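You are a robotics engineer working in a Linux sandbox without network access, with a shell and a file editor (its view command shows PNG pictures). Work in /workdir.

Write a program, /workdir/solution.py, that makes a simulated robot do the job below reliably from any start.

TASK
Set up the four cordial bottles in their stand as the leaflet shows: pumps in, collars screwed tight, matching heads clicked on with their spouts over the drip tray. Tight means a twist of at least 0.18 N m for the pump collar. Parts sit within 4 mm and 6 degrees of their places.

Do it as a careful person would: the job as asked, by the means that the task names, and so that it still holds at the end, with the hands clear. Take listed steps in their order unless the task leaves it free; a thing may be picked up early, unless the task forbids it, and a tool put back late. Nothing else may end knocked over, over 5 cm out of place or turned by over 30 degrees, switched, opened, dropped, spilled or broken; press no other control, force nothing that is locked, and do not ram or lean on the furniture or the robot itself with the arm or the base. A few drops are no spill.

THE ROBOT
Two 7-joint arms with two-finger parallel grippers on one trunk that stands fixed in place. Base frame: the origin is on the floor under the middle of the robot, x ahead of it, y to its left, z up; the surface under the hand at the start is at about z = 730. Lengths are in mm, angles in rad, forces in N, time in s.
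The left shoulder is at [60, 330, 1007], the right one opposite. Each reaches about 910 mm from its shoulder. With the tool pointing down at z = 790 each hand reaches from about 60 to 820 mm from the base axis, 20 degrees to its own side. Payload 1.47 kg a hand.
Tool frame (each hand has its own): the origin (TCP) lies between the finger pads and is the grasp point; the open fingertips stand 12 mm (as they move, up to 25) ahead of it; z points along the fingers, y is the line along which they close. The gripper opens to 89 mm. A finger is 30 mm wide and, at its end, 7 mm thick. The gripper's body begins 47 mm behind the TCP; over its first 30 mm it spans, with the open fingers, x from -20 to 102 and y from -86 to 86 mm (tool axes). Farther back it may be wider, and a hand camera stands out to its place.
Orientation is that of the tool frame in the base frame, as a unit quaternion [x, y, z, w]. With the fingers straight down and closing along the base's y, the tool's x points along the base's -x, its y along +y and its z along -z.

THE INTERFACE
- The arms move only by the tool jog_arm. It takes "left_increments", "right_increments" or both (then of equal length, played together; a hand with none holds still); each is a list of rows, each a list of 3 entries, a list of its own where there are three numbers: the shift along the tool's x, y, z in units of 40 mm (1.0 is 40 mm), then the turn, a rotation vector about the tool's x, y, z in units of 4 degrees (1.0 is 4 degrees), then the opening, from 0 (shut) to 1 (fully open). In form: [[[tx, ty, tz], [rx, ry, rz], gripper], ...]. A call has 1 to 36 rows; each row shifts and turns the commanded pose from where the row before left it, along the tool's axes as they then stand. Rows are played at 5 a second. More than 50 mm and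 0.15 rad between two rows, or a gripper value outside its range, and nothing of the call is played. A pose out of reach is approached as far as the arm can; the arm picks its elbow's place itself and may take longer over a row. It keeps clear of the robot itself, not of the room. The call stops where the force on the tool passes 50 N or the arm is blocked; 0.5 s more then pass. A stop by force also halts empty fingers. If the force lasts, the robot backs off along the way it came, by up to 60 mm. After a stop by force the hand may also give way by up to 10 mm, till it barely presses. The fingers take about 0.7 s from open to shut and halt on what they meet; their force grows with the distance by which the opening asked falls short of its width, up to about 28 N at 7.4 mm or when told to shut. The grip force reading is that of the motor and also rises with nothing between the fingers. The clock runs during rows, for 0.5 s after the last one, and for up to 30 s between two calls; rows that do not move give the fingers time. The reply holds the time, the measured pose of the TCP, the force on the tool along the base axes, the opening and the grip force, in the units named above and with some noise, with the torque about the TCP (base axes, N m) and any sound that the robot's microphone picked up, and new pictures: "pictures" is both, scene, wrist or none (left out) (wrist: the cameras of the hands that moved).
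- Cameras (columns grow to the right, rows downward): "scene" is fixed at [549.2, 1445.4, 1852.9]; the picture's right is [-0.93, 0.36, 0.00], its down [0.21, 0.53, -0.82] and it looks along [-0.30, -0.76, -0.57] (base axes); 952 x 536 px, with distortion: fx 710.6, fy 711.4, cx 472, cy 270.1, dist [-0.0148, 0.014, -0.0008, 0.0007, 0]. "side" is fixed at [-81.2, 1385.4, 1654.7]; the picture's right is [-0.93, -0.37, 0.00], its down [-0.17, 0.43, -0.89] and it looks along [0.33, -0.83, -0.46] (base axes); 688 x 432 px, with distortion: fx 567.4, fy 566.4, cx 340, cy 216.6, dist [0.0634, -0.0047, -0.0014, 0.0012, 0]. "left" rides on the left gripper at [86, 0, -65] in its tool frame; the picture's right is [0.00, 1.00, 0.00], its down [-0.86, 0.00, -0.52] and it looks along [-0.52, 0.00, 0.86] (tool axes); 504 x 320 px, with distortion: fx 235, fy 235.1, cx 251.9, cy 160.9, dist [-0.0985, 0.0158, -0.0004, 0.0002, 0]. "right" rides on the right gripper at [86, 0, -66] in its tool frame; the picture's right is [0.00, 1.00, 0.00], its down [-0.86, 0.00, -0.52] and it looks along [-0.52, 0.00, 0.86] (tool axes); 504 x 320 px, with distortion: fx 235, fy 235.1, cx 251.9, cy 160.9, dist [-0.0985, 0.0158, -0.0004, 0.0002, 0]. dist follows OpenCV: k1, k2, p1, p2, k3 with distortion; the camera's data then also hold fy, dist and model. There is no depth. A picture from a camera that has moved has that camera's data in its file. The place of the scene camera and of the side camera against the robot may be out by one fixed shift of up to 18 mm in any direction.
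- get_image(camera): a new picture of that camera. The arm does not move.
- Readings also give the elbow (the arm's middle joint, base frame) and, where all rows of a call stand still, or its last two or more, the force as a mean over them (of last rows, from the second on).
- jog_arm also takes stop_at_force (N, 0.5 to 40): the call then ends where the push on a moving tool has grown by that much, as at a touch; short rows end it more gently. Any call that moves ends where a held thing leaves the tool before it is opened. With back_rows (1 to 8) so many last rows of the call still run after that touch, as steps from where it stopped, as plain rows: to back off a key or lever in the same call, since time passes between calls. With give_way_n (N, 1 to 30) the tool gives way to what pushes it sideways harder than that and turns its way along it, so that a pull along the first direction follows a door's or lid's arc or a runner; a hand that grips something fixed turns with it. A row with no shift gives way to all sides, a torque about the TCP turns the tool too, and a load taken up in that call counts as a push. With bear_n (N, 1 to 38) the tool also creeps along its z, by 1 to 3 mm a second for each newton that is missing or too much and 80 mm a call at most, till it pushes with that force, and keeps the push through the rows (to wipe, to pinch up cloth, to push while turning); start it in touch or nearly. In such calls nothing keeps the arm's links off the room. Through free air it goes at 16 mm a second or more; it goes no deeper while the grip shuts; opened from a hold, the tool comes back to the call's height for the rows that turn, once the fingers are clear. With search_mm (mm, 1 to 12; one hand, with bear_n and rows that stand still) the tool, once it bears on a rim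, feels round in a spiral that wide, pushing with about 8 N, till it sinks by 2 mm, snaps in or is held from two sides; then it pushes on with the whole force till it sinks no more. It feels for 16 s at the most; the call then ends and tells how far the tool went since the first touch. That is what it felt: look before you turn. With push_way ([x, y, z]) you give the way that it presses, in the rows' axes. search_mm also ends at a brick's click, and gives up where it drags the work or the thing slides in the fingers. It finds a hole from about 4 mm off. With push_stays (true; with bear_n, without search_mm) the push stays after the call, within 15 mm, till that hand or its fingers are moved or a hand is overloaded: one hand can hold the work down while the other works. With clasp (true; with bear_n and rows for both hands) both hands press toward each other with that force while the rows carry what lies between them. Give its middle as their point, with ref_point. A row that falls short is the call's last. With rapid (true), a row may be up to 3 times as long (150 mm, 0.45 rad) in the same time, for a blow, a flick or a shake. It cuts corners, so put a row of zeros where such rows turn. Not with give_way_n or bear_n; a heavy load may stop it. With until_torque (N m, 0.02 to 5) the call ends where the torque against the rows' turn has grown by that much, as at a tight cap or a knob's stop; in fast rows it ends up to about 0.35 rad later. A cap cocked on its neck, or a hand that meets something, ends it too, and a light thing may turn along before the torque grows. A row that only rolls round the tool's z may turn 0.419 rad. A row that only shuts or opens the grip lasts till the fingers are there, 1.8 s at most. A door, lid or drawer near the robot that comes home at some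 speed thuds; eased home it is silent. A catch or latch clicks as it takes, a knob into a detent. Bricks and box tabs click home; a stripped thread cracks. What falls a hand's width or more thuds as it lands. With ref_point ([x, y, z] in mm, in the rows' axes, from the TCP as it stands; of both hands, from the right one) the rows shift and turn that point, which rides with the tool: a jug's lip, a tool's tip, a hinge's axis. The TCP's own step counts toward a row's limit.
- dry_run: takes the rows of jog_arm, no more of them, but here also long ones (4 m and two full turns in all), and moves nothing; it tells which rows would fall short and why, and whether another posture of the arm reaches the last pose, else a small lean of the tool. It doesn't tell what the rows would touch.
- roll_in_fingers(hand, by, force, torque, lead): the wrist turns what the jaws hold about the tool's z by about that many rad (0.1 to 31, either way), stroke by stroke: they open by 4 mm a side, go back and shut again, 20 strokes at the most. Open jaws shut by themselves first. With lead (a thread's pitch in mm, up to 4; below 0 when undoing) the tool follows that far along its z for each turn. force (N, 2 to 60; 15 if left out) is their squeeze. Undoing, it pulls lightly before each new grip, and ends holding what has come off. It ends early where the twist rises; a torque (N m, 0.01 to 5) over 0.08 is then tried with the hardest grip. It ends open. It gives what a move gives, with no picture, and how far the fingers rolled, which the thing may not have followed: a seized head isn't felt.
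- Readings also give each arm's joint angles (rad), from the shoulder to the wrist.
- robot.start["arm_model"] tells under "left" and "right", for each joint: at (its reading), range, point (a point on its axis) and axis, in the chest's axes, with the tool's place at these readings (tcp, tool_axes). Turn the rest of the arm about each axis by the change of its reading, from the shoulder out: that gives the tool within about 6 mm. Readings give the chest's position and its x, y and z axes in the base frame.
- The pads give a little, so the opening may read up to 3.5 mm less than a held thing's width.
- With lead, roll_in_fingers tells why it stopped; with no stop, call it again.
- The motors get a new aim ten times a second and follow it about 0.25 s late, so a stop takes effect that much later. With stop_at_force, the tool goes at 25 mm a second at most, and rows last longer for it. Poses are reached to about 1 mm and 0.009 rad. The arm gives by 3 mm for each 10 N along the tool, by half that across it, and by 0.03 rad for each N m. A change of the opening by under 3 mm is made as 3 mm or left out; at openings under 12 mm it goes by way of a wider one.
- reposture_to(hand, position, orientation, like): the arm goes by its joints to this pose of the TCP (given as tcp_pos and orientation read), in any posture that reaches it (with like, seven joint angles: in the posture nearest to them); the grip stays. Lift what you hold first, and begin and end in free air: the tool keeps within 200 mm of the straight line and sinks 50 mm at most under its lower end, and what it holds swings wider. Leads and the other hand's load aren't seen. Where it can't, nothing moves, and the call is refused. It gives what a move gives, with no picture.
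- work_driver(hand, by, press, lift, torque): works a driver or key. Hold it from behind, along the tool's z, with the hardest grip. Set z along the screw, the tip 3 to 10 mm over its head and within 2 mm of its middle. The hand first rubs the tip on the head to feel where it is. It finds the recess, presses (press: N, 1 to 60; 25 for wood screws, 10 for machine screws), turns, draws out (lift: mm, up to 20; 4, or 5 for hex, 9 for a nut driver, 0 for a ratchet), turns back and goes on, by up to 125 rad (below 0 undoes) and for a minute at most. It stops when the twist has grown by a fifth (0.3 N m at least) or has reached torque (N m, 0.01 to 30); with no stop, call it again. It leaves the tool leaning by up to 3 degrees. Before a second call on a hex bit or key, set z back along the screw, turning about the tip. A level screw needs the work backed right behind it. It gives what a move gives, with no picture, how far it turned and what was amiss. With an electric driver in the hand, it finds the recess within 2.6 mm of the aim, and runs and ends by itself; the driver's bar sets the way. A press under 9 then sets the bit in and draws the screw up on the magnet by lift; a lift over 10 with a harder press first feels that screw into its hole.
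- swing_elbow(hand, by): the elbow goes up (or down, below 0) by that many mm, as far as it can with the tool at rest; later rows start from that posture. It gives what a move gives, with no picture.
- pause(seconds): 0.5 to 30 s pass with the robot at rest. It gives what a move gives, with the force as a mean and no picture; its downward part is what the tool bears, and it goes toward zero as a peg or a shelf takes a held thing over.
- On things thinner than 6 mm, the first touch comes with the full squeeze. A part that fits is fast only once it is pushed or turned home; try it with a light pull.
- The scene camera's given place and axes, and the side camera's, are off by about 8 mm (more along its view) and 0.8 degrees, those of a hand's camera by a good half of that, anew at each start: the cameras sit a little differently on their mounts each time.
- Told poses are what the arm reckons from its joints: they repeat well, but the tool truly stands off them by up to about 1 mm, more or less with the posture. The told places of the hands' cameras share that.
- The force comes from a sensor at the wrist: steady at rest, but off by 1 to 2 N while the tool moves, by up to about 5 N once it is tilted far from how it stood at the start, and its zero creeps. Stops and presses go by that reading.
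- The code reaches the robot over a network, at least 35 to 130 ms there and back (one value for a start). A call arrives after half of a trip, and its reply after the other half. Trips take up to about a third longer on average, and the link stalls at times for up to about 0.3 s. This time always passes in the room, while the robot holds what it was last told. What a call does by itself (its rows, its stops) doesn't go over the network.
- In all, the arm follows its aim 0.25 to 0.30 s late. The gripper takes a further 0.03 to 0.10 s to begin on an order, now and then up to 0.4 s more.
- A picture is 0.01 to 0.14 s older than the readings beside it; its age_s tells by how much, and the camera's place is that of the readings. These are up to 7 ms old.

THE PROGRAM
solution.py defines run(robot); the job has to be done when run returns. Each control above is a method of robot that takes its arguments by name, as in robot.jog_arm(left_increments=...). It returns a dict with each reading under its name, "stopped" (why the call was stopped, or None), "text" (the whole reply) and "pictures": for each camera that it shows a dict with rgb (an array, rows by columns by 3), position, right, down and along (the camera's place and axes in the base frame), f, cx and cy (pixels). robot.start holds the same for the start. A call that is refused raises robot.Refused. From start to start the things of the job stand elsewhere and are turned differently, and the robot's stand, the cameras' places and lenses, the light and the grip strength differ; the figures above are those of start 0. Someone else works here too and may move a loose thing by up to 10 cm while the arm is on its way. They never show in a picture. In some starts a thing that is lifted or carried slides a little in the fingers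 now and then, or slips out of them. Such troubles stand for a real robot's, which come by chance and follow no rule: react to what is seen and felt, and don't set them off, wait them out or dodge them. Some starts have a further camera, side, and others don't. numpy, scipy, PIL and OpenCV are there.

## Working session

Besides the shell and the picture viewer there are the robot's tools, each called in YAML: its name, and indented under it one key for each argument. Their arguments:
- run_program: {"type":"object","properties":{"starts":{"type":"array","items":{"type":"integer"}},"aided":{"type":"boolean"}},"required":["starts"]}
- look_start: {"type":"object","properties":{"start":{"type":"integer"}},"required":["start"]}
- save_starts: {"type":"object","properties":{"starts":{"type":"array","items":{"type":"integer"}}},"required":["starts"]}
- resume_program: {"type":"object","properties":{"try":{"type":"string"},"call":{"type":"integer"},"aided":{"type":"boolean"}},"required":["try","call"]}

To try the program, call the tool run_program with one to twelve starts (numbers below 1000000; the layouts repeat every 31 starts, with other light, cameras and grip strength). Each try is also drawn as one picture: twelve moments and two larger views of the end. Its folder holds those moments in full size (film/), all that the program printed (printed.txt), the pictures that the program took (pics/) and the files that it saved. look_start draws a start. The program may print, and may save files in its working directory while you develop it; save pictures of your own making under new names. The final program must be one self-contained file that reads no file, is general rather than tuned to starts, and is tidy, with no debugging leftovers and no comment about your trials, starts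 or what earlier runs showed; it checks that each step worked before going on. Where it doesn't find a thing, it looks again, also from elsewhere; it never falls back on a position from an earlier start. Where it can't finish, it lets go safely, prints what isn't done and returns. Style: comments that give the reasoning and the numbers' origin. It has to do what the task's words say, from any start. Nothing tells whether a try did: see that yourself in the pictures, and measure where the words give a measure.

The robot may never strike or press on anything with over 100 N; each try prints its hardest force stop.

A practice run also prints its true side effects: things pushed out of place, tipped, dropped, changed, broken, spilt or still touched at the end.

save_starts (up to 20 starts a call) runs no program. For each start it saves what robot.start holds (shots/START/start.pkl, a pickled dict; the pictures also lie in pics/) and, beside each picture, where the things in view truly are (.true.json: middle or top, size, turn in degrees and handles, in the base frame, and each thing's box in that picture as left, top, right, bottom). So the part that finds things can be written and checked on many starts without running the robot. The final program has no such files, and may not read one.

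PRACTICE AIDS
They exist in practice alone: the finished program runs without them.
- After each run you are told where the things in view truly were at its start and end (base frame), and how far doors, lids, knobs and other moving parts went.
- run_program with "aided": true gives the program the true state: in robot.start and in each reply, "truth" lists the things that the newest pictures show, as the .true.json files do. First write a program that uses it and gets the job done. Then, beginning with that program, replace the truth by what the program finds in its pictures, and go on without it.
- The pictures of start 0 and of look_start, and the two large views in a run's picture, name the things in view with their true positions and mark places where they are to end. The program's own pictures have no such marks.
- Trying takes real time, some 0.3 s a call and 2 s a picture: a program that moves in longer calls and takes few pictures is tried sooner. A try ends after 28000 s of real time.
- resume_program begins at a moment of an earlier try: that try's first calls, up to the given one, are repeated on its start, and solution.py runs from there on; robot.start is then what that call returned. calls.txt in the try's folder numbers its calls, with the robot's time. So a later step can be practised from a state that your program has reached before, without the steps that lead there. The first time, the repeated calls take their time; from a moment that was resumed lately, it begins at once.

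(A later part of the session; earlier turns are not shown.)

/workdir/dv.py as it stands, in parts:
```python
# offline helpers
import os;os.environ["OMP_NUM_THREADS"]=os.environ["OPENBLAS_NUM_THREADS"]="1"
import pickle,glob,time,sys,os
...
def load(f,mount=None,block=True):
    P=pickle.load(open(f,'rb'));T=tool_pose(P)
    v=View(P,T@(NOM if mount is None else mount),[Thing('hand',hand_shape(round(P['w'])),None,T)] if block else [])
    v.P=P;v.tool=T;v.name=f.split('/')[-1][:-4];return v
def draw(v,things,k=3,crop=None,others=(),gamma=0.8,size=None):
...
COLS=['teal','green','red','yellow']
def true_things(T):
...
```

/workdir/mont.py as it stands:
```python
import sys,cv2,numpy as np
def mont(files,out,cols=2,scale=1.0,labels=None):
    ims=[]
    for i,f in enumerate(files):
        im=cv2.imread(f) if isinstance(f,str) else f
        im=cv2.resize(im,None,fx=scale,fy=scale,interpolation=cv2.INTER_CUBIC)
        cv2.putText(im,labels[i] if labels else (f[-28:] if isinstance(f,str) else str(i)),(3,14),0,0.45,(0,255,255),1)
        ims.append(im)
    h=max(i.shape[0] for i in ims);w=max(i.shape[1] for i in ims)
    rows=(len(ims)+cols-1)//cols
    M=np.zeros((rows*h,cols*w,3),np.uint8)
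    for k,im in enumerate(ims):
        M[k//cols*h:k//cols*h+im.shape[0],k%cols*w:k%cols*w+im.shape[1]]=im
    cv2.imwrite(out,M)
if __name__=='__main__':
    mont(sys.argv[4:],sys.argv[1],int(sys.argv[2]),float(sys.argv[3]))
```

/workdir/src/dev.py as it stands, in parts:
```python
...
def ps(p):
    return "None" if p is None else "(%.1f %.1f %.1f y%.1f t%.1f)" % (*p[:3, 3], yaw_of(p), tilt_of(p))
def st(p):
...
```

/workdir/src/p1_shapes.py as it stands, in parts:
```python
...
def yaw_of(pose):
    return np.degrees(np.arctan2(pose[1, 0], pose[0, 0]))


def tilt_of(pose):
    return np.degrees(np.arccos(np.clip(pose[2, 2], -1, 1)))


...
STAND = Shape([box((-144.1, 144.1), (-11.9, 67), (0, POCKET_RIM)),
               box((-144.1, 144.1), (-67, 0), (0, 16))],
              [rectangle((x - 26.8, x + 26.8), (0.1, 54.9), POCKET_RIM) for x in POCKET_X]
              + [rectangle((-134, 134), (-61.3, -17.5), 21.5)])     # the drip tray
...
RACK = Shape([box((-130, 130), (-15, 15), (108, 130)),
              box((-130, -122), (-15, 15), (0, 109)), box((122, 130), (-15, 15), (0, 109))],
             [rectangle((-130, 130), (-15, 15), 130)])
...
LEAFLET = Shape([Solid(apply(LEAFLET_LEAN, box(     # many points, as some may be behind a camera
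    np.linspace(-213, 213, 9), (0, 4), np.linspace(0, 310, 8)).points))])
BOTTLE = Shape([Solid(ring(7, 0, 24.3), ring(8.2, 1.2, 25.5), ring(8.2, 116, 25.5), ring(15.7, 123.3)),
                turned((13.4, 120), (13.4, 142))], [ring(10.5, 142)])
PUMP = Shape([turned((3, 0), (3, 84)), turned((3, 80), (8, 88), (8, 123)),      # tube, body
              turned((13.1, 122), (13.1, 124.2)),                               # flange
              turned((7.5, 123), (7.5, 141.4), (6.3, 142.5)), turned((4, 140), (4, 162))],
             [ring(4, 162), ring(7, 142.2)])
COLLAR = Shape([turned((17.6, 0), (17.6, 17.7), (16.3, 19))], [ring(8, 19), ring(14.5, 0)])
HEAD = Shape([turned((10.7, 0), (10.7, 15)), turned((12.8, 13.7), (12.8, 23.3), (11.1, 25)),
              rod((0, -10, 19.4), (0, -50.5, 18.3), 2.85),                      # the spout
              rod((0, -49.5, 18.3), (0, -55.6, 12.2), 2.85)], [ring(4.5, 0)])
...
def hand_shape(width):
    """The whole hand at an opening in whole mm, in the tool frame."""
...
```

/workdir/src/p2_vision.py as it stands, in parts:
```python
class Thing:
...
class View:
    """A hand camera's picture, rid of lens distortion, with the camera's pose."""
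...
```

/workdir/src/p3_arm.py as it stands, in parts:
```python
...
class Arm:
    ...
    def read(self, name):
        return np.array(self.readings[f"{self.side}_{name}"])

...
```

run_program:
  starts: [19,2]
  aided: true

```text
start 19: the program ran to its end; ended at 669 s after 350 calls; force stops 0; side effects: none; picture: runs/012_start19/film.png
truly, at the start (base frame, mm): bottle stand middle [469.0, 78.0, 758.0], turned -89.0 degrees; cordial bottle middle [403.0, 504.0, 807.0], turned 85.0 degrees; pump middle [600.0, -137.0, 825.0], turned -90.0 degrees; cordial bottle middle [396.0, 406.0, 807.0], turned -14.0 degrees; pump middle [600.0, -199.0, 825.0], turned -90.0 degrees; cordial bottle middle [359.0, 317.0, 807.0], turned 1.0 degrees; pump middle [600.0, -261.0, 825.0], turned -90.0 degrees; cordial bottle middle [505.0, 397.0, 807.0], turned 88.0 degrees; pump middle [600.0, -323.0, 825.0], turned -90.0 degrees; pump collar middle [536.0, -142.0, 745.0], turned -23.0 degrees; pump head middle [366.0, -219.0, 748.0], turned 83.0 degrees; pump collar middle [460.0, -141.0, 745.0], turned 132.0 degrees; pump head middle [329.0, -341.0, 742.0], turned 178.0 degrees; pump collar middle [517.0, -261.0, 745.0], turned 109.0 degrees; pump head middle [380.0, -121.0, 748.0], turned 123.0 degrees; pump collar middle [549.0, -322.0, 745.0], turned 178.0 degrees
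truly, at the end (base frame, mm): bottle stand middle [467.0, 81.0, 758.0], turned -91.0 degrees; cordial bottle middle [496.0, 186.0, 817.0], turned 89.0 degrees; pump middle [493.0, -24.0, 847.0], turned -90.0 degrees; cordial bottle middle [495.0, 115.0, 817.0], turned -91.0 degrees; pump middle [600.0, -199.0, 825.0], turned -90.0 degrees; cordial bottle middle [494.0, 45.0, 817.0], turned -91.0 degrees; pump middle [496.0, 116.0, 847.0], turned -57.0 degrees; cordial bottle middle [492.0, -25.0, 817.0], turned -2.0 degrees; pump middle [496.0, 46.0, 847.0], turned -34.0 degrees; pump collar middle [536.0, -142.0, 745.0], turned -23.0 degrees; pump head middle [366.0, -219.0, 748.0], turned 83.0 degrees; pump collar middle [460.0, -141.0, 745.0], turned 132.0 degrees; pump head middle [329.0, -341.0, 742.0], turned 178.0 degrees; pump collar middle [517.0, -261.0, 745.0], turned 109.0 degrees; pump head middle [380.0, -121.0, 748.0], turned 123.0 degrees; pump collar middle [549.0, -322.0, 745.0], turned 178.0 degrees
the pump is not where it was
the pump is not where it was
the pump is not where it was
the pump is not where it was

start 2: the program ran to its end; ended at 574 s after 248 calls; force stops 0; side effects: pb bottle green is still touched; picture: runs/012_start2/film.png
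truly, at the start (base frame, mm): bottle stand middle [529.0, 97.0, 758.0], turned -177.0 degrees; cordial bottle middle [601.0, 491.0, 807.0], turned -90.0 degrees; pump middle [650.0, -87.0, 825.0], turned -90.0 degrees; cordial bottle middle [397.0, 314.0, 807.0], turned -144.0 degrees; pump middle [650.0, -149.0, 825.0], turned -90.0 degrees; cordial bottle middle [579.0, 400.0, 807.0], turned -171.0 degrees; pump middle [650.0, -211.0, 825.0], turned -90.0 degrees; cordial bottle middle [481.0, 436.0, 807.0], turned 30.0 degrees; pump middle [650.0, -273.0, 825.0], turned -90.0 degrees; pump collar middle [438.0, -13.0, 739.0], turned 95.0 degrees; pump head middle [475.0, -149.0, 748.0], turned -136.0 degrees; pump collar middle [605.0, -112.0, 745.0], turned -93.0 degrees; pump head middle [491.0, -305.0, 748.0], turned 81.0 degrees; pump collar middle [569.0, -45.0, 745.0], turned -41.0 degrees; pump head middle [378.0, -34.0, 742.0], turned -8.0 degrees; pump collar middle [591.0, -323.0, 745.0], turned 1.0 degrees
truly, at the end (base frame, mm): bottle stand middle [532.0, 101.0, 758.0], turned -167.0 degrees; cordial bottle middle [640.0, 98.0, 817.0], turned -77.0 degrees; pump middle [650.0, -87.0, 825.0], turned -90.0 degrees; cordial bottle middle [571.0, 82.0, 842.0], turned -166.0 degrees; pump middle [650.0, -149.0, 825.0], turned -90.0 degrees; cordial bottle middle [579.0, 400.0, 807.0], turned -171.0 degrees; pump middle [650.0, -211.0, 825.0], turned -90.0 degrees; cordial bottle middle [481.0, 436.0, 807.0], turned 30.0 degrees; pump middle [650.0, -273.0, 825.0], turned -90.0 degrees; pump collar middle [438.0, -13.0, 739.0], turned 95.0 degrees; pump head middle [475.0, -149.0, 748.0], turned -136.0 degrees; pump collar middle [605.0, -112.0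, 745.0], turned -93.0 degrees; pump head middle [491.0, -305.0, 748.0], turned 81.0 degrees; pump collar middle [569.0, -45.0, 745.0], turned -41.0 degrees; pump head middle [378.0, -34.0, 742.0], turned -8.0 degrees; pump collar middle [591.0, -323.0, 745.0], turned 1.0 degrees
the teal bottle does not go into its seat
the green bottle does not go into its seat
the green bottle does not go into its seat
the green bottle does not go into its seat
```

```bash
cd /workdir; ls runs/012_start2 | head -5; grep -v '\]      \.' runs/012_start2/log.txt | cut -c1-210 | head -64
```

```text
calls.txt
film
film.png
log.txt
o001.jpg
[28 55s]    stock stand (528.9 94.6 721.6 y-177.1 t0.0) agr 0.34 ERR [-0.1 -2.4 -8.4] tilt 0
[28 55s]    stock pump rack (650.5 -180.0 734.4 y90.0 t0.0) agr 0.57 
[28 55s]    stock leaflet (783.8 74.9 731.8 y-95.7 t0.0) agr 0.52 
[28 55s]    stock teal bottle (603.0 491.8 733.0 y2.6 t0.0) agr 0.47 ERR [ 2.   0.8 -3. ] tilt 0
[28 55s]    stock green bottle (396.8 314.8 733.3 y35.4 t0.0) agr 0.42 ERR [-0.2  0.8 -2.7] tilt 0
[28 55s]    stock red bottle (578.8 400.1 735.4 y8.0 t0.0) agr 0.57 ERR [-0.2  0.1 -0.6] tilt 0
[28 55s]    stock yellow bottle (480.9 435.6 735.2 y30.1 t0.0) agr 0.54 ERR [-0.1 -0.4 -0.8] tilt 0
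[28 55s]    stock pump (650.3 -86.6 742.5 y96.3 t0.0) agr 0.54 ERR [ 0.3  0.4 -1.5] tilt 0
[28 55s]    stock pump (649.8 -211.0 742.9 y92.2 t0.0) agr 0.52 ERR [-0.2  0.  -1.1] tilt 0
[28 55s]    stock pump (650.0 -273.0 743.0 y89.2 t0.0) agr 0.52 ERR [-0. -0. -1.] tilt 0
[28 55s]    stock pump (650.3 -148.6 742.7 y83.7 t0.0) agr 0.49 ERR [ 0.3  0.4 -1.3] tilt 0
[28 55s]    stock teal head (490.0 -165.9 733.9 y-136.1 t0.0) agr 0.52 ERR [-0.6 -0.7 -1.6] tilt 0
[28 55s]    stock green head (466.8 -303.1 733.7 y81.9 t0.0) agr 0.48 ERR [-1.9 -1.3 -1.8] tilt 0
[28 55s]    stock red head (379.7 -11.7 729.0 y-7.9 t0.0) agr 0.51 ERR [-1.4 -0.  -0.5] tilt 0
[28 55s]    stock yellow head (553.7 -233.3 734.4 y-172.0 t0.0) agr 0.51 ERR far
[28 55s]    stock collar (568.7 -44.5 751.9 y-179.0 t180.0) agr 0.44 ERR [-0.3  0.5 -2.6] tilt 0
[28 55s]    stock collar (589.7 -320.6 734.0 y2.1 t16.7) agr 0.43 ERR [-0.7 -0.2 -1.9] tilt 18
[28 55s]    stock collar (604.7 -112.1 734.3 y41.7 t0.0) agr 0.43 ERR [-0.3 -0.1 -1.2] tilt 0
[28 55s]    stock collar (437.3 -13.5 729.1 y2.6 t0.0) agr 0.39 ERR [-0.7 -0.5 -0.4] tilt 0
[28 55s] labels [[0.28, 0.0, 0.0, 0.0], [0.0, 0.64, 0.0, 0.05], [0.0, 0.0, 1.87, 0.0], [0.0, 0.0, 0.0, 2.04]]
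[28 55s] INSTALL teal bottle -> teal cpu 34
[28 55s] TAKE teal bottle left cost 0.2 grasp 0.0 foot 0 tool (603.0 491.8 838.9 y-177.4 t0.0) way [0. 0. 1.]
[31 91s]   review#1 teal bottle (600.7 490.9 734.3 y1.7 t0.0) d [-2.3 -0.9  1.3] agr [0.53] ERR [-0.3 -0.1 -1.7] tilt 0
[33 94s]   review#2 teal bottle (601.1 491.0 734.8 y1.1 t0.0) d [0.4 0.1 0.5] agr [0.52] ERR [ 0.1 -0.  -1.2] tilt 0
[37 99s]   hold#3 teal bottle change [-0.2 -0.0 0.1 | -0.0 -0.0 -0.1] vs nominal [-0.1 -0.0 0.3 | -0.0 -0.0 -0.1] agr 0.46 ERR [-0.4 -0.2 -1.3] tilt 0
[37 99s] PLACE left cost 0.1 grasp 0.0 foot 0 tool (635.1 72.5 843.1 y-177.0 t0.0) way [0. 0. 1.]
[41 107s]   hold#4 teal bottle change [-0.2 0.0 -0.0 | 0.0 0.1 -0.8] vs nominal [-0.3 0.0 0.3 | -0.0 0.0 -0.9] agr 0.39 ERR [ 0.2 -0.6 -1.1] tilt 0
[41 107s]   sight#5 stand (528.8 100.1 722.0 y-177.2 t0.0) d [-0.1  5.5  0.5] agr [0.4] ERR [-0.2  3.1 -8. ] tilt 0
[44 110s]   hold#6 teal bottle change [-0.0 0.0 -0.0 | 0.0 0.0 -0.4] vs nominal [-0.3 0.0 0.3 | 0.0 0.1 -1.3] agr 0.34 ERR [-0.1 -0.5 -1.1] tilt 0
[44 110s]   sight#7 stand (528.7 99.8 722.9 y-177.3 t0.0) d [-0.1 -0.3  0.8] agr [0.39] ERR [-0.3  2.8 -7.1] tilt 0
[46 113s]   down: left 45.7 lateral [ 0.9 -0. ] F [ 0.1  0.1 -0.7]
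[49 117s]   hold#8 teal bottle change [0.0 -0.0 0.0 | 0.0 0.0 0.2] vs nominal [-0.3 0.0 0.3 | 0.0 0.1 -1.2] agr 0.35 ERR [-0.2 -0.1 -1.1] tilt 0
[49 117s]   sight#9 stand (528.7 99.4 722.9 y-177.1 t0.0) d [ 0.  -0.4  0. ] agr [0.42] ERR [-0.3  2.4 -7.1] tilt 0
[51 119s]   down: left 45.5 lateral [0.7 0.1] F [-0.5  0.1  0.5]
[55 128s]   hold#10 teal bottle change [0.0 -0.0 0.0 | 0.0 0.0 0.1] vs nominal [-0.3 0.0 0.3 | 0.0 0.1 -1.0] agr 0.33 ERR [ 0.4 -0.  -1.6] tilt 0
[55 128s]   sight#11 stand (528.4 99.9 723.0 y-177.1 t0.0) d [-0.4  0.5  0.1] agr [0.37] ERR [-0.6  2.9 -7. ] tilt 0
[57 132s]   down: left 5.7 lateral [ 0.6 -0.3] F [ 0.3 -0.7  1.1]
[59 150s] MISHAP the teal bottle does not go into its seat
[83 201s]    stock stand (526.6 95.7 723.2 y-175.0 t0.0) agr 0.32 ERR [-1.4 -5.3 -6.8] tilt 0
[83 201s]    stock pump rack (651.3 -179.3 733.4 y89.9 t0.0) agr 0.54 
[83 201s]    stock leaflet (783.6 75.7 732.1 y-95.6 t0.0) agr 0.52 
[83 201s]    stock teal bottle (382.2 425.0 986.8 y-16.3 t10.1) agr 0.00 ERR [-0.9  0.6 -1.3] tilt 10
[83 201s]    stock green bottle (396.5 314.4 733.5 y36.1 t0.0) agr 0.42 ERR [-0.5  0.4 -2.5] tilt 0
[83 201s]    stock red bottle (578.3 400.2 735.1 y9.2 t0.0) agr 0.61 ERR [-0.7  0.2 -0.9] tilt 0
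[83 201s]    stock yellow bottle (480.6 437.4 734.2 y31.2 t0.0) agr 0.49 ERR [-0.4  1.4 -1.8] tilt 0
[83 201s]    stock pump (651.0 -86.0 741.7 y95.7 t0.0) agr 0.52 ERR [ 1.   1.  -2.3] tilt 0
[83 201s]    stock pump (650.9 -210.4 742.6 y99.8 t0.0) agr 0.50 ERR [ 0.9  0.6 -1.4] tilt 0
[83 201s]    stock pump (650.1 -272.9 743.2 y88.6 t0.0) agr 0.48 ERR [ 0.1  0.1 -0.8] tilt 0
[83 201s]    stock pump (651.0 -148.4 741.9 y92.8 t0.0) agr 0.49 ERR [ 1.   0.6 -2.1] tilt 0
[83 201s]    stock teal head (489.6 -165.8 733.7 y-136.2 t0.0) agr 0.49 ERR [-1.  -0.6 -1.8] tilt 0
[83 201s]    stock green head (466.9 -303.4 733.6 y82.4 t0.0) agr 0.48 ERR [-1.8 -1.4 -1.9] tilt 0
[83 201s]    stock red head (379.2 -11.5 728.3 y-7.9 t0.0) agr 0.49 ERR [-1.8  0.2 -1.2] tilt 0
[83 201s]    stock yellow head (553.7 -233.3 733.5 y-172.8 t0.0) agr 0.47 ERR far
[83 201s]    stock collar (568.4 -44.3 751.7 y-178.3 t180.0) agr 0.40 ERR [-0.6  0.7 -2.8] tilt 0
[83 201s]    stock collar (590.0 -320.4 732.8 y5.2 t17.5) agr 0.43 ERR [-0.4 -0.2 -3.1] tilt 18
[83 201s]    stock collar (604.9 -111.5 733.3 y53.5 t0.0) agr 0.41 ERR [-0.1  0.5 -2.2] tilt 0
[83 201s]    stock collar (436.9 -13.2 728.9 y4.1 t0.0) agr 0.40 ERR [-1.1 -0.2 -0.6] tilt 0
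[83 201s] INSTALL teal bottle -> teal cpu 44
[83 201s] PLACE left cost 0.2 grasp 0.0 foot 0 tool (633.4 77.5 844.8 y-174.0 t0.1) way [0. 0. 1.]
[86 213s]   hold#12 teal bottle change [0.3 -0.0 0.1 | -0.0 -0.1 0.6] vs nominal [0.0 0.0 0.4 | 0.0 0.1 -0.5] agr 0.39 ERR [ 0.4 -0.1 -1.8] tilt 0
[86 213s]   sight#13 stand (527.9 102.9 723.7 y-176.1 t0.0) d [1.2 7.2 0.5] agr [0.42] ERR [-0.1  1.9 -6.3] tilt 0
[89 216s]   hold#14 teal bottle change [0.1 -0.0 0.0 | 0.0 -0.0 -0.1] vs nominal [0.2 0.0 0.4 | 0.0 0.0 -0.6] agr 0.36 ERR [-0.3  0.2 -1.7] tilt 0
[89 216s]   sight#15 stand (527.8 102.8 724.5 y-176.1 t0.0) d [-0.1 -0.1  0.8] agr [0.41] ERR [-0.2  1.8 -5.5] tilt 0
[91 220s]   down: left 4.1 lateral [ 0.7 -0.6] F [-0.5 -0.7  1. ]
```

```bash
cd /workdir && grep '\]      \.' runs/012_start2/log.txt | cut -c1-330 | sed -n 28,60p
```

```text
[28 55s]      . r jog_  (400.0 -420.1 1069.9 y15.1 t11.9) w 88.3 F [ 0.1 -0.4 -0.3] T [ 0.06  0.02 -0.02] right joints allow a turn about the tool's z of: [0.349, -5.934]
[29 86s]      . l jog_  (399.7 420.1 1090.2 y-15.0 t10.1) w 67.6 F [-0.3  0.  -0.2] T [ 0.02 -0.05  0.  ] left joints allow a turn about the tool's z of: [6.283, -0.349]
[30 90s]      . l repo  (603.2 491.1 903.7 y-177.5 t0.1) w 67.6 F [-0.3 -0.1 -0.3] T [ 0.03 -0.05  0.  ] 
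[31 91s]      . l jog_  (603.0 491.4 903.7 y-177.4 t0.1) w 67.6 F [-0.3 -0.1 -0.2] T [ 0.02 -0.05  0.  ] left joints allow a turn about the tool's z of: [2.967, -3.491]
[32 93s]      . l jog_ {'stop_at_force': 6} (599.9 491.5 868.2 y-178.4 t0.1) w 67.6 F [-0.2  0.1 -0.2] T [ 0.01 -0.03  0.  ] left joints allow a turn about the tool's z of: [2.967, -3.84]
[33 94s]      . l jog_  (600.0 491.4 868.6 y-178.4 t0.1) w 67.6 F [-0.1 -0.1 -0.2] T [ 0.03 -0.02 -0.01] left joints allow a turn about the tool's z of: [2.967, -3.84]
[34 96s]      . l jog_ {'stop_at_force': 6} (601.3 491.0 840.3 y-178.9 t0.1) w 67.6 F [-0.2 -0.1 -0.3] T [ 0.03 -0.03  0.  ] left joints allow a turn about the tool's z of: [3.316, -3.84]
[35 97s]      . l jog_  (601.3 490.9 840.4 y-178.9 t0.1) w 52.4 F [-0.2  0.  -0.3] T [ 0.01 -0.04  0.  ] left joints allow a turn about the tool's z of: [3.316, -3.84]
[36 99s]      . l jog_  (601.7 490.9 905.0 y-178.9 t0.2) w 52.4 F [-0.3 -0.1 -1.3] T [ 0.02 -0.04  0.  ] left joints allow a turn about the tool's z of: [2.967, -3.491]
[37 99s]      . l jog_  (601.5 490.9 905.2 y-178.9 t0.1) w 52.4 F [-0.2  0.  -0.8] T [ 0.   -0.03  0.  ] left joints allow a turn about the tool's z of: [2.967, -3.491]
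[38 101s]      . l repo  (601.7 490.7 1035.5 y-178.9 t0.2) w 52.4 F [-0.4 -0.1 -1. ] T [ 0.02 -0.05 -0.01] 
[39 104s]      . l repo  (612.0 72.6 1030.2 y-177.3 t0.2) w 52.4 F [-0.3  0.1 -0.7] T [-0.01 -0.05  0.  ] 
[40 106s]      . l repo  (611.9 71.5 901.8 y-177.3 t0.2) w 52.4 F [-0.2  0.1 -0.7] T [ 0.   -0.03  0.  ] 
[41 107s]      . l jog_  (611.9 71.5 900.5 y-177.3 t0.2) w 52.4 F [-0.3 -0.1 -0.9] T [ 0.02 -0.05  0.  ] left joints allow a turn about the tool's z of: [3.84, -2.793]
[42 108s]      . l repo  (635.4 77.8 907.9 y-176.6 t0.1) w 52.4 F [-0.2 -0.1 -0.8] T [ 0.02 -0.03 -0.01] 
[43 109s]      . l jog_  (633.6 77.3 897.0 y-176.1 t0.2) w 52.4 F [-0.3  0.1 -0.4] T [-0.01 -0.04  0.  ] left joints allow a turn about the tool's z of: [3.84, -2.793]
[44 110s]      . l jog_  (633.5 77.6 896.5 y-176.1 t0.2) w 52.0 F [-0.2  0.1 -0.7] T [-0.01 -0.03  0.  ] left joints allow a turn about the tool's z of: [3.84, -2.793]
[45 112s]      . l jog_  (635.2 77.6 890.0 y-176.1 t0.4) w 52.0 F [-0.6  0.   1.3] T [ 0.06 -0.05  0.01] left joints allow a turn about the tool's z of: [3.84, -2.793]
[46 113s]      . l jog_ {'stop_at_force': 6} (635.5 77.3 890.1 y-176.1 t0.5) w 52.0 F [-0.5  0.1  0.6] T [ 0.03 -0.02  0.  ] left joints allow a turn about the tool's z of: [3.84, -2.793] | stopped in row 1 (left hand): the force on the tool changed by as much as was asked; the commanded pose now lies on the row's line, as far a
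[47 114s]      . l jog_  (635.4 77.2 907.7 y-176.1 t0.5) w 52.0 F [-0.1  0.2 -0.8] T [-0.02 -0.03 -0.02] left joints allow a turn about the tool's z of: [3.84, -2.793]
[48 115s]      . l jog_  (634.6 76.9 897.4 y-176.1 t0.3) w 52.0 F [-0.3  0.2 -0.5] T [-0.01 -0.06  0.  ] left joints allow a turn about the tool's z of: [3.84, -2.793]
[49 117s]      . l jog_  (634.4 77.0 897.5 y-176.1 t0.2) w 52.0 F [-0.1  0.  -0.8] T [ 0.01 -0.04  0.  ] left joints allow a turn about the tool's z of: [3.84, -2.793]
[50 118s]      . l jog_  (635.4 77.6 890.0 y-175.6 t0.4) w 52.0 F [ 0.1  0.  -0.3] T [ 0.01 -0.05 -0.02] left joints allow a turn about the tool's z of: [3.84, -2.793]
[51 119s]      . l jog_ {'stop_at_force': 6} (635.5 77.4 890.0 y-175.6 t0.4) w 52.0 F [-0.4  0.1  0.2] T [-0.01 -0.03 -0.01] left joints allow a turn about the tool's z of: [3.84, -2.793] | stopped in row 1 (left hand): the force on the tool changed by as much as was asked; the commanded pose now lies on the row's line, as far a
[52 125s]      . l jog_ {'bear_n': 8, 'search_mm': 4} (636.1 74.1 850.5 y-176.3 t0.5) w 52.0 F [0.  0.1 0.3] T [ 0.03 -0.05 -0.01] left joints allow a turn about the tool's z of: [3.84, -2.793] | the left tool went since the first touch: [1.1, -2.9, -39.6] | stopped in row 1 (left hand): it sank and bears again, or is held from 
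[53 126s]      . l jog_  (636.0 74.9 908.9 y-176.3 t0.6) w 52.0 F [-0.2  0.  -1.2] T [ 0.   -0.04  0.  ] left joints allow a turn about the tool's z of: [3.84, -2.793]
[54 127s]      . l jog_  (635.3 76.8 897.4 y-175.8 t0.2) w 52.0 F [ 0.2 -0.4 -0.5] T [ 0.05  0.02 -0.01] left joints allow a turn about the tool's z of: [3.84, -2.793]
[55 128s]      . l jog_  (635.2 76.9 897.0 y-175.8 t0.2) w 52.0 F [-0.2 -0.1 -0.7] T [ 0.02 -0.02  0.  ] left joints allow a turn about the tool's z of: [3.84, -2.793]
[56 129s]      . l jog_  (634.4 77.4 889.9 y-176.3 t0.2) w 52.0 F [-0.4 -0.4 -0.6] T [ 0.02 -0.08  0.  ] left joints allow a turn about the tool's z of: [3.84, -2.793]
[57 132s]      . l jog_ {'stop_at_force': 6} (635.0 77.5 850.3 y-175.9 t0.4) w 52.0 F [-0.1 -1.1  0.5] T [ 0.04 -0.02 -0.04] left joints allow a turn about the tool's z of: [3.84, -2.793] | stopped in row 3 (left hand): the force on the tool changed by as much as was asked; the commanded pose now lies on the row's line, as far a
[58 149s]      . l jog_ {'bear_n': 8, 'search_mm': 4} (635.1 78.2 850.3 y-175.8 t0.8) w 52.0 F [-1.5 -4.7  6.7] T [-0.09  0.   -0.11] left joints allow a turn about the tool's z of: [3.84, -2.967] | the left tool went since the first touch: [0.1, 0.6, 0.0]
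[59 150s]      . l jog_  (634.8 82.6 903.3 y-175.9 t0.2) w 52.0 F [-0.1 -0.2 -1.5] T [0.03 0.   0.  ] left joints allow a turn about the tool's z of: [3.84, -2.793]
[60 152s]      . l repo  (635.1 83.0 1032.5 y-175.9 t0.1) w 52.0 F [-0.3 -0.1 -0.7] T [ 0.01 -0.04 -0.01] 
```

```bash
cd /workdir && cat > ld.py <<'EOF'
# offline access to dev-run shots
import os;os.environ["OMP_NUM_THREADS"]=os.environ["OPENBLAS_NUM_THREADS"]="1"
import pickle,glob,time,sys
exec(open('/workdir/dv.py').read().replace('p[12]*','p[1-9]*'))
np.set_printoptions(suppress=True, linewidth=200, legacy="1.25")
def log(*a): print(*a)
def dev_fit(*a): pass
def dev_hold(*a): pass
def blank():
    return [Thing("stand", STAND, "brown"), Thing("pump rack", RACK, "edge"),Thing("leaflet", LEAFLET, "white")]+[Thing(c+" bottle",BOTTLE,c) for c in COLS]+[Thing("pump",PUMP,"white") for c in COLS]+[Thing(c+" head",HEAD,c) for c in COLS]+[Thing("collar",COLLAR,"black") for c in COLS]
def shot(run,n,load=True):
    d=glob.glob(f'/workdir/runs/{run}')[0];D=pickle.load(open(f'{d}/s{n:04d}.pkl','rb'))
    if D['mount'] is None:
        for f in sorted(glob.glob(d+'/s0*.pkl')):
            E=pickle.load(open(f,'rb'))
            if E['side']==D['side'] and E['mount'] is not None: D['mount'],D['gain']=E['mount'],E['gain'];break
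    P=D['P'];P['rgb']=cv2.imdecode(P['rgb'],1);T=blank()
    for t,p in zip(T,D['things']): t.pose=p
    hand=Thing('hand',hand_shape(round(D['w'])),None,D['pose'])
    v=View(P,D['pose']@D['mount'],[hand]+([T[D['load']]] if load and D['load'] is not None else []),D['gain'])
    v.D=D;v.T=T;v.true=true_things(D['truth']) if D['truth'] else [];v.n=n;v.hand=hand
    return v
def shots(run): return [int(f[-8:-4]) for f in sorted(glob.glob(glob.glob(f'/workdir/runs/{run}')[0]+'/s[0-9]*.pkl'))]
def ps(p): return "None" if p is None else "(%.1f %.1f %.1f y%.1f t%.1f)" % (*p[:3, 3], yaw_of(p), tilt_of(p))
if __name__=='__main__':
    # ld.py run k [t|b|n] n n n
    ims=[]
    for n in sys.argv[4:]:
        v=shot(sys.argv[1],int(n));ims.append(draw(v,{'t':v.true,'b':[t for t in v.T if t.pose is not None],'n':[]}[sys.argv[3]],float(sys.argv[2])))
    mont(ims,'/workdir/v/a.png',2 if len(ims)<5 else 3,1,sys.argv[4:])
EOF
cat > ov.py <<'EOF'
import sys,glob
from mont import mont
d=glob.glob('/workdir/runs/'+sys.argv[1])[0]
mont([f'{d}/o{int(n):03d}.jpg' for n in sys.argv[2:]],'/workdir/v/a.png',min(5,len(sys.argv)-2),1,sys.argv[2:])
EOF
ls runs/012_start2/s00*; python3 - <<'EOF'
from ld import *
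ims=[]
for n in (41,44):
    v=shot('012_start2',n); ims+=[draw(v,v.T[:1],1.6),draw(v,v.true[:1],1.6)]
mont(ims,'v/a.png',2)
EOF
```

```text
runs/012_start2/s0004.pkl
runs/012_start2/s0007.pkl
runs/012_start2/s0010.pkl
runs/012_start2/s0013.pkl
runs/012_start2/s0016.pkl
runs/012_start2/s0019.pkl
runs/012_start2/s0022.pkl
runs/012_start2/s0025.pkl
runs/012_start2/s0028.pkl
runs/012_start2/s0031.pkl
runs/012_start2/s0033.pkl
runs/012_start2/s0037.pkl
runs/012_start2/s0041.pkl
runs/012_start2/s0044.pkl
runs/012_start2/s0049.pkl
runs/012_start2/s0055.pkl
runs/012_start2/s0062.pkl
runs/012_start2/s0064.pkl
runs/012_start2/s0066.pkl
runs/012_start2/s0068.pkl
runs/012_start2/s0071.pkl
runs/012_start2/s0074.pkl
runs/012_start2/s0077.pkl
runs/012_start2/s0080.pkl
runs/012_start2/s0083.pkl
runs/012_start2/s0086.pkl
runs/012_start2/s0089.pkl
runs/012_start2/s0094.pkl
```

View /workdir/v/a.png

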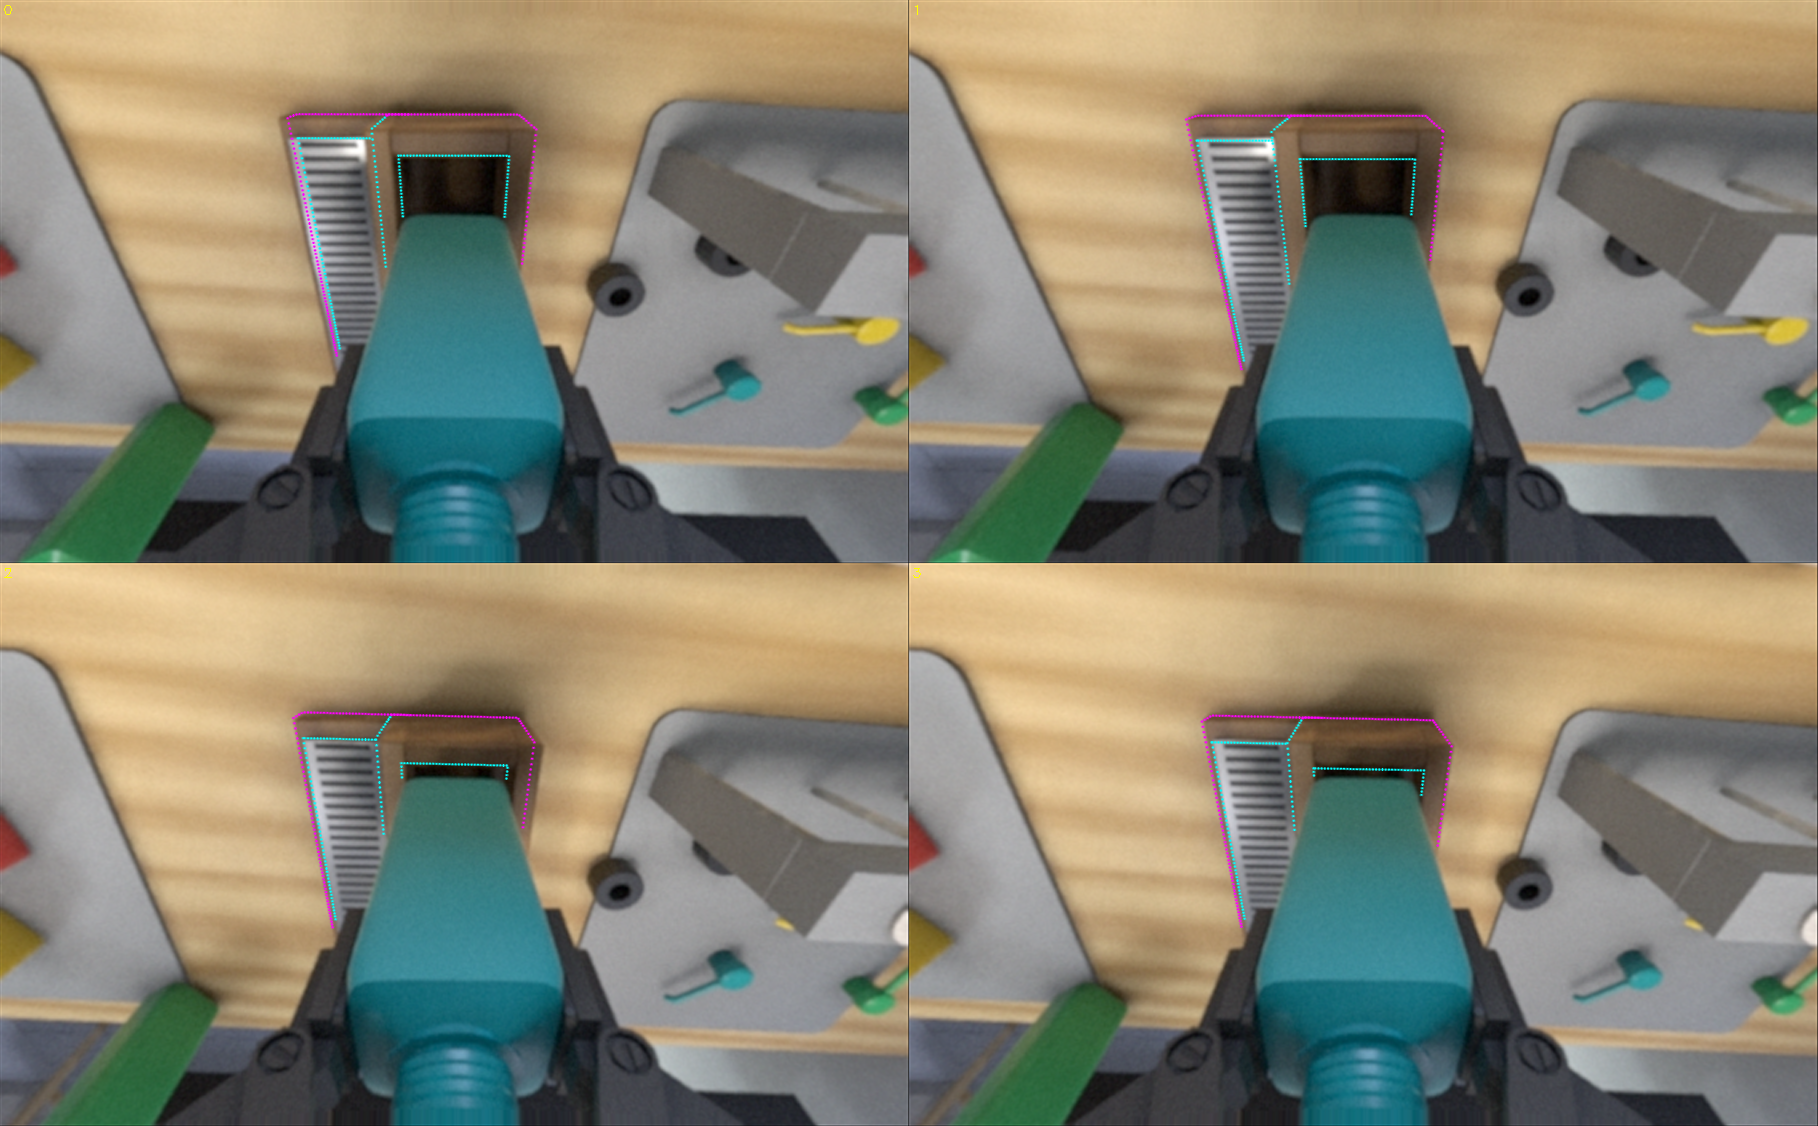

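```bash
cd /workdir && grep -v '\]      \.' runs/012_start19/log.txt | grep -v stock | cut -c1-170 | sed -n '1,16p;58,125p'
```

```text
[28 54s] labels [[0.52, 0.0, 0.0, 0.02], [0.0, 0.76, 0.0, 0.4], [0.0, 0.0, 2.14, 0.0], [0.0, 0.0, 0.0, 2.1]]
[28 54s] INSTALL teal bottle -> teal cpu 34
[28 54s] TAKE teal bottle left cost 0.3 grasp 0.0 foot 0 tool (402.3 504.9 838.6 y174.0 t0.0) way [0. 0. 1.]
[31 90s]   review#1 teal bottle (402.9 504.4 735.2 y84.9 t0.0) d [ 0.6 -0.5  2.5] agr [0.43] ERR [-0.1  0.4 -0.8] tilt 0
[33 94s]   review#2 teal bottle (403.2 504.2 735.5 y84.9 t0.0) d [ 0.3 -0.2  0.3] agr [0.4] ERR [ 0.2  0.2 -0.5] tilt 0
[37 100s]   hold#3 teal bottle change [-0.7 0.1 3.2 | -0.1 0.0 -0.6] vs nominal [-0.1 0.1 3.6 | -0.1 0.0 -0.6] agr 0.33 ERR [ 0.9 -0.5  2.4] tilt 0
[37 100s] PLACE left cost 0.1 grasp 0.0 foot 0 tool (494.1 183.3 845.4 y-178.8 t0.1) way [0. 0. 1.]
[41 107s]   hold#4 teal bottle change [-0.2 0.0 -0.1 | 0.0 0.1 -0.1] vs nominal [-0.2 0.1 3.6 | -0.1 0.1 -0.7] agr 0.35 ERR [1.1 0.1 3.1] tilt 0
[41 107s]   sight#5 stand (469.4 78.3 729.1 y-89.3 t0.0) d [1.5 0.4 2. ] agr [0.39] ERR [ 0.4  0.3 -0.9] tilt 0
[44 111s]   hold#6 teal bottle change [-0.1 -0.0 -0.0 | -0.0 0.1 0.4] vs nominal [-0.3 0.0 3.5 | -0.1 0.2 -0.3] agr 0.28 ERR [ 1.1 -0.2  1.9] tilt 0
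[44 111s]   sight#7 stand (469.3 78.4 729.2 y-89.2 t0.0) d [-0.   0.1  0.1] agr [0.41] ERR [ 0.3  0.4 -0.8] tilt 0
[46 115s]   down: left 3.7 lateral [0.1 0.1] F [-0.4  0.2  1.5]
[49 118s]   hold#8 teal bottle change [0.1 -0.0 -0.0 | -0.0 0.0 0.2] vs nominal [-0.3 0.0 3.5 | -0.1 0.2 -0.1] agr 0.28 ERR [ 1.3 -0.4  2.3] tilt 0
[49 118s]   sight#9 stand (469.3 78.5 729.1 y-89.1 t0.0) d [-0.   0.1 -0.1] agr [0.41] ERR [ 0.3  0.5 -0.9] tilt 0
[51 122s]   down: left 3.6 lateral [ 0.3 -0. ] F [0.3 0.4 0.7]
[57 144s]   confirm#10 teal bottle (493.2 186.0 746.4 y179.9 t0.5) d [-2.  -0.3 -2.1] agr [0.34] ERR [-0.4 -0.5  0.4] tilt 0
[133 265s]   confirm#36 yellow bottle (492.1 -28.4 746.2 y88.2 t1.0) d [-0.1  0.2 -2.9] agr [0.5] ERR [ 0.1 -2.1  0.2] tilt 0
[133 265s]   confirm off [-0.1  1.2  0.3] yaw -0.5
[133 265s] INSTALL pump -> teal cpu 45
[135 274s] TAKE pump right cost 10.1 grasp 7.5 foot 0 tool (596.7 -261.6 899.6 y-163.2 t15.0) way [0. 0. 1.]
[138 281s]   review#37 pump (597.4 -255.2 743.1 y106.4 t0.0) d [-2.3  5.5 -0. ] agr [0.26] ERR [-2.6  5.8 -0.9] tilt 0
[138 281s] MISHAP the pump is not where it was
[166 342s] INSTALL pump -> green cpu 53
[166 342s] TAKE pump right cost 7.1 grasp 4.5 foot 0 tool (599.3 -260.8 897.7 y-166.3 t0.0) way [0. 0. 1.]
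[169 355s]   review#38 pump (598.9 -260.4 742.7 y148.3 t0.0) d [-0.5  0.4 -1.5] agr [0.46] ERR [-1.1  0.6 -1.3] tilt 0
[171 358s]   review#39 pump (598.6 -260.6 742.9 y155.2 t0.0) d [-0.2 -0.2  0.3] agr [0.47] ERR [-1.4  0.4 -1.1] tilt 0
[175 364s]   hold#40 pump change [-0.0 0.0 -0.0 | 0.0 0.0 0.0] vs nominal [0.6 0.0 -0.0 | 0.0 0.1 0.0] agr 0.57 ERR [-1.7  0.2 -1. ] tilt 0
[175 364s] PLACE right cost 2.2 grasp 4.5 foot 0 tool (493.6 117.3 917.2 y-131.4 t0.1) way [0. 0. 1.]
[178 368s]   hold#41 pump change [-0.3 0.0 -0.0 | 0.0 0.0 0.0] vs nominal [0.3 0.0 -0.1 | 0.0 0.1 0.1] agr 0.53 ERR [-0.5  0.3 -1.6] tilt 30
[178 368s]   sight#42 stand (466.1 79.2 727.8 y-91.3 t0.0) d [ 0.3 -1.2  0.1] agr [0.36] ERR [-0.9 -1.8 -2.2] tilt 0
[178 368s]   sight#43 green bottle (494.4 116.5 743.8 y87.7 t0.0) d [1.  0.8 0. ] agr [0.54] ERR [-0.6  1.5 -2.2] tilt 0
[181 372s]   hold#44 pump change [-0.1 0.0 -0.0 | 0.0 0.0 0.0] vs nominal [0.2 0.0 -0.1 | 0.1 0.1 0.1] agr 0.55 ERR [-0.5 -0.4 -1.1] tilt 0
[181 372s]   sight#45 stand (466.4 82.4 728.2 y-91.2 t0.0) d [0.3 3.3 0.4] agr [0.36] ERR [-0.6  1.5 -1.8] tilt 0
[181 372s]   sight#46 green bottle (494.6 116.3 744.4 y88.5 t0.0) d [-0.1 -3.5  0.2] agr [0.54] ERR [-0.4  1.3 -1.6] tilt 0
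[183 379s]   down: left 0.6 lateral [ 0.8 -0.5] F [-0.1  0.   0.7]
[186 382s]   confirm#47 pump (495.3 116.5 765.5 y-131.4 t0.2) d [0.4 0.9 0.5] agr [0.57] ERR [-0.5  0.6 -0.5] tilt 0
[186 382s]   confirm off [1.1 0.5 1.1] yaw -0.2
[186 382s] INSTALL pump -> red cpu 55
[186 382s] TAKE pump right cost 7.3 grasp 4.5 foot 0 tool (598.6 -198.5 898.8 y-167.7 t0.0) way [0. 0. 1.]
[190 390s]   review#48 pump (599.2 -199.0 742.9 y71.4 t0.0) d [ 0.6 -0.4 -2.4] agr [0.49] ERR [-0.8  0.  -1.1] tilt 0
[191 391s] TAKE pump right cost 9.5 grasp 9.0 foot 0 tool (599.2 -199.0 899.5 y-168.6 t0.0) way [0. 0. 1.]
[194 394s]   review#49 pump (597.8 -198.4 741.6 y49.1 t0.0) d [-1.4  0.6 -1.3] agr [0.42] ERR [-2.2  0.6 -2.4] tilt 0
[195 395s] TAKE pump right cost 10.3 grasp 9.0 foot 0 tool (597.8 -198.4 898.2 y-170.9 t0.0) way [0. 0. 1.]
[198 398s]   review#50 pump (597.1 -198.8 740.4 y63.4 t0.0) d [-0.6 -0.4 -1.2] agr [0.42] ERR [-2.9  0.2 -3.6] tilt 0
[199 399s] TAKE pump right cost 11.3 grasp 9.0 foot 0 tool (597.1 -198.8 897.0 y-156.6 t0.0) way [0. 0. 1.]
[202 403s]   review#51 pump (595.8 -198.0 740.1 y55.2 t0.0) d [-1.4  0.7 -0.3] agr [0.19] ERR [-4.2  1.  -3.9] tilt 0
[202 403s] MISHAP the pump is not where it was
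[230 466s] INSTALL pump -> yellow cpu 65
[230 466s] TAKE pump right cost 8.0 grasp 4.5 foot 0 tool (599.6 -136.6 896.3 y-157.8 t0.0) way [0. 0. 1.]
[233 479s]   review#52 pump (597.7 -137.0 741.2 y62.2 t0.0) d [-1.9 -0.4 -1.5] agr [0.39] ERR [-2.3 -0.  -2.8] tilt 0
[235 482s]   review#53 pump (597.1 -137.9 740.7 y81.6 t0.0) d [-0.6 -0.9 -0.5] agr [0.52] ERR [-2.9 -0.9 -3.3] tilt 0
[236 484s] TAKE pump right cost 11.7 grasp 9.0 foot 0 tool (597.1 -137.9 897.2 y-158.4 t0.0) way [0. 0. 1.]
[239 487s]   review#54 pump (597.2 -137.8 740.9 y75.7 t0.0) d [0.1 0.1 0.2] agr [0.43] ERR [-2.8 -0.8 -3.1] tilt 0
[241 490s]   review#55 pump (598.4 -136.9 741.9 y88.8 t0.0) d [1.2 0.8 1.1] agr [0.52] ERR [-1.6  0.1 -2.1] tilt 0
[245 496s]   hold#56 pump change [0.4 0.0 0.2 | -0.0 0.0 0.1] vs nominal [0.2 0.0 0.1 | -0.0 0.0 0.1] agr 0.57 ERR [-2.  -0.6 -2.5] tilt 0
[245 496s] PLACE right cost 0.1 grasp 9.0 foot 0 tool (490.7 -23.6 919.3 y-151.4 t0.0) way [0. 0. 1.]
[248 500s]   hold#57 pump change [0.2 0.0 0.1 | 0.0 0.0 -0.0] vs nominal [0.4 0.0 0.2 | 0.0 0.1 0.0] agr 0.52 ERR [-2.  -0.3 -1.7] tilt 0
[248 500s]   sight#58 stand (466.3 83.3 727.1 y-91.0 t0.0) d [0.6 2.6 0.2] agr [0.21] ERR [-0.7  2.3 -2.9] tilt 0
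[248 500s]   sight#59 yellow bottle (491.2 -24.6 742.9 y88.5 t0.0) d [ 0.7 -0.8 -0. ] agr [0.54] ERR [-0.8  0.4 -3.1] tilt 0
[251 502s]   hold#60 pump change [0.1 -0.0 0.0 | 0.0 0.0 -0.0] vs nominal [0.4 0.0 0.2 | 0.0 0.1 0.0] agr 0.53 ERR [-2.4 -0.8 -1.8] tilt 0
[251 502s]   sight#61 stand (466.3 83.4 727.4 y-90.9 t0.0) d [0.7 2.6 0.5] agr [0.22] ERR [-0.7  2.4 -2.6] tilt 0
[251 502s]   sight#62 yellow bottle (491.4 -24.7 742.9 y88.2 t0.0) d [ 0.2 -0.2  0.1] agr [0.61] ERR [-0.6  0.3 -3.1] tilt 0
[253 510s]   down: left 1.4 lateral [0.5 0.2] F [-0.5  0.   0.5]
[256 513s]   confirm#63 pump (492.1 -23.4 764.2 y-151.1 t0.3) d [ 0.2  0.8 -0.1] agr [0.57] ERR [-0.8  0.3 -1.8] tilt 0
[256 513s]   confirm off [1.  0.7 1.3] yaw 0.3
[256 513s] INSTALL pump -> teal cpu 69
[256 513s] TAKE pump right cost 10.0 grasp 7.5 foot 0 tool (596.3 -199.9 900.8 y-158.2 t15.0) way [0. 0. 1.]
[259 518s]   review#64 pump (597.0 -198.1 743.9 y41.8 t0.0) d [-2.2  0.6 -0.5] agr [0.23] ERR [-3.   0.9 -0.1] tilt 0
[259 518s] MISHAP the pump is not where it was
[287 577s] INSTALL pump -> red cpu 76
[287 577s] TAKE pump right cost 7.1 grasp 4.5 foot 0 tool (599.4 -322.5 897.6 y176.0 t0.0) way [0. 0. 1.]
[290 590s]   review#65 pump (598.7 -322.6 742.5 y102.2 t0.0) d [-0.7 -0.  -1.6] agr [0.5] ERR [-1.3  0.4 -1.5] tilt 0
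[292 593s]   review#66 pump (597.2 -322.7 740.7 y125.3 t0.0) d [-1.5 -0.1 -1.9] agr [0.47] ERR [-2.8  0.3 -3.3] tilt 0
[293 594s] TAKE pump right cost 11.0 grasp 9.0 foot 0 tool (597.2 -322.7 897.2 y-174.7 t0.0) way [0. 0. 1.]
[296 597s]   review#67 pump (596.8 -322.4 739.4 y146.1 t0.0) d [-0.3  0.3 -1.3] agr [0.37] ERR [-3.2  0.6 -4.6] tilt 0
[297 598s] TAKE pump right cost 12.9 grasp 9.0 foot 0 tool (596.8 -322.4 895.9 y-173.9 t0.0) way [0. 0. 1.]
[300 602s]   review#68 pump (596.3 -322.6 738.6 y137.1 t0.0) d [-0.5 -0.2 -0.8] agr [0.43] ERR [-3.7  0.4 -5.4] tilt 0
[302 605s]   review#69 pump (598.7 -322.4 742.3 y117.4 t0.0) d [2.4 0.2 3.7] agr [0.51] ERR [-1.3  0.6 -1.7] tilt 0
[303 606s] TAKE pump right cost 9.7 grasp 9.0 foot 0 tool (598.7 -322.4 898.8 y177.4 t0.0) way [0. 0. 1.]
[306 609s]   review#70 pump (597.9 -321.9 741.1 y136.0 t0.0) d [-0.8  0.5 -1.2] agr [0.45] ERR [-2.1  1.1 -2.9] tilt 0
[307 610s] TAKE pump right cost 10.7 grasp 9.0 foot 0 tool (597.9 -321.9 897.6 y176.0 t0.0) way [0. 0. 1.]
[310 614s]   review#71 pump (596.9 -322.3 739.9 y123.3 t0.0) d [-1.  -0.4 -1.2] agr [0.49] ERR [-3.1  0.7 -4.1] tilt 0
[311 615s] TAKE pump right cost 12.0 grasp 9.0 foot 0 tool (596.9 -322.3 896.4 y-176.7 t0.0) way [0. 0. 1.]
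[314 618s]   review#72 pump (596.3 -322.4 739.1 y134.0 t0.0) d [-0.5 -0.2 -0.7] agr [0.45] ERR [-3.7  0.6 -4.9] tilt 0
```

```bash
cd /workdir && python3 ov.py 012_start19 37 38 39 40 51 64 66 68 47 63 3 6 10 36 46
```

```text
(no output)
```

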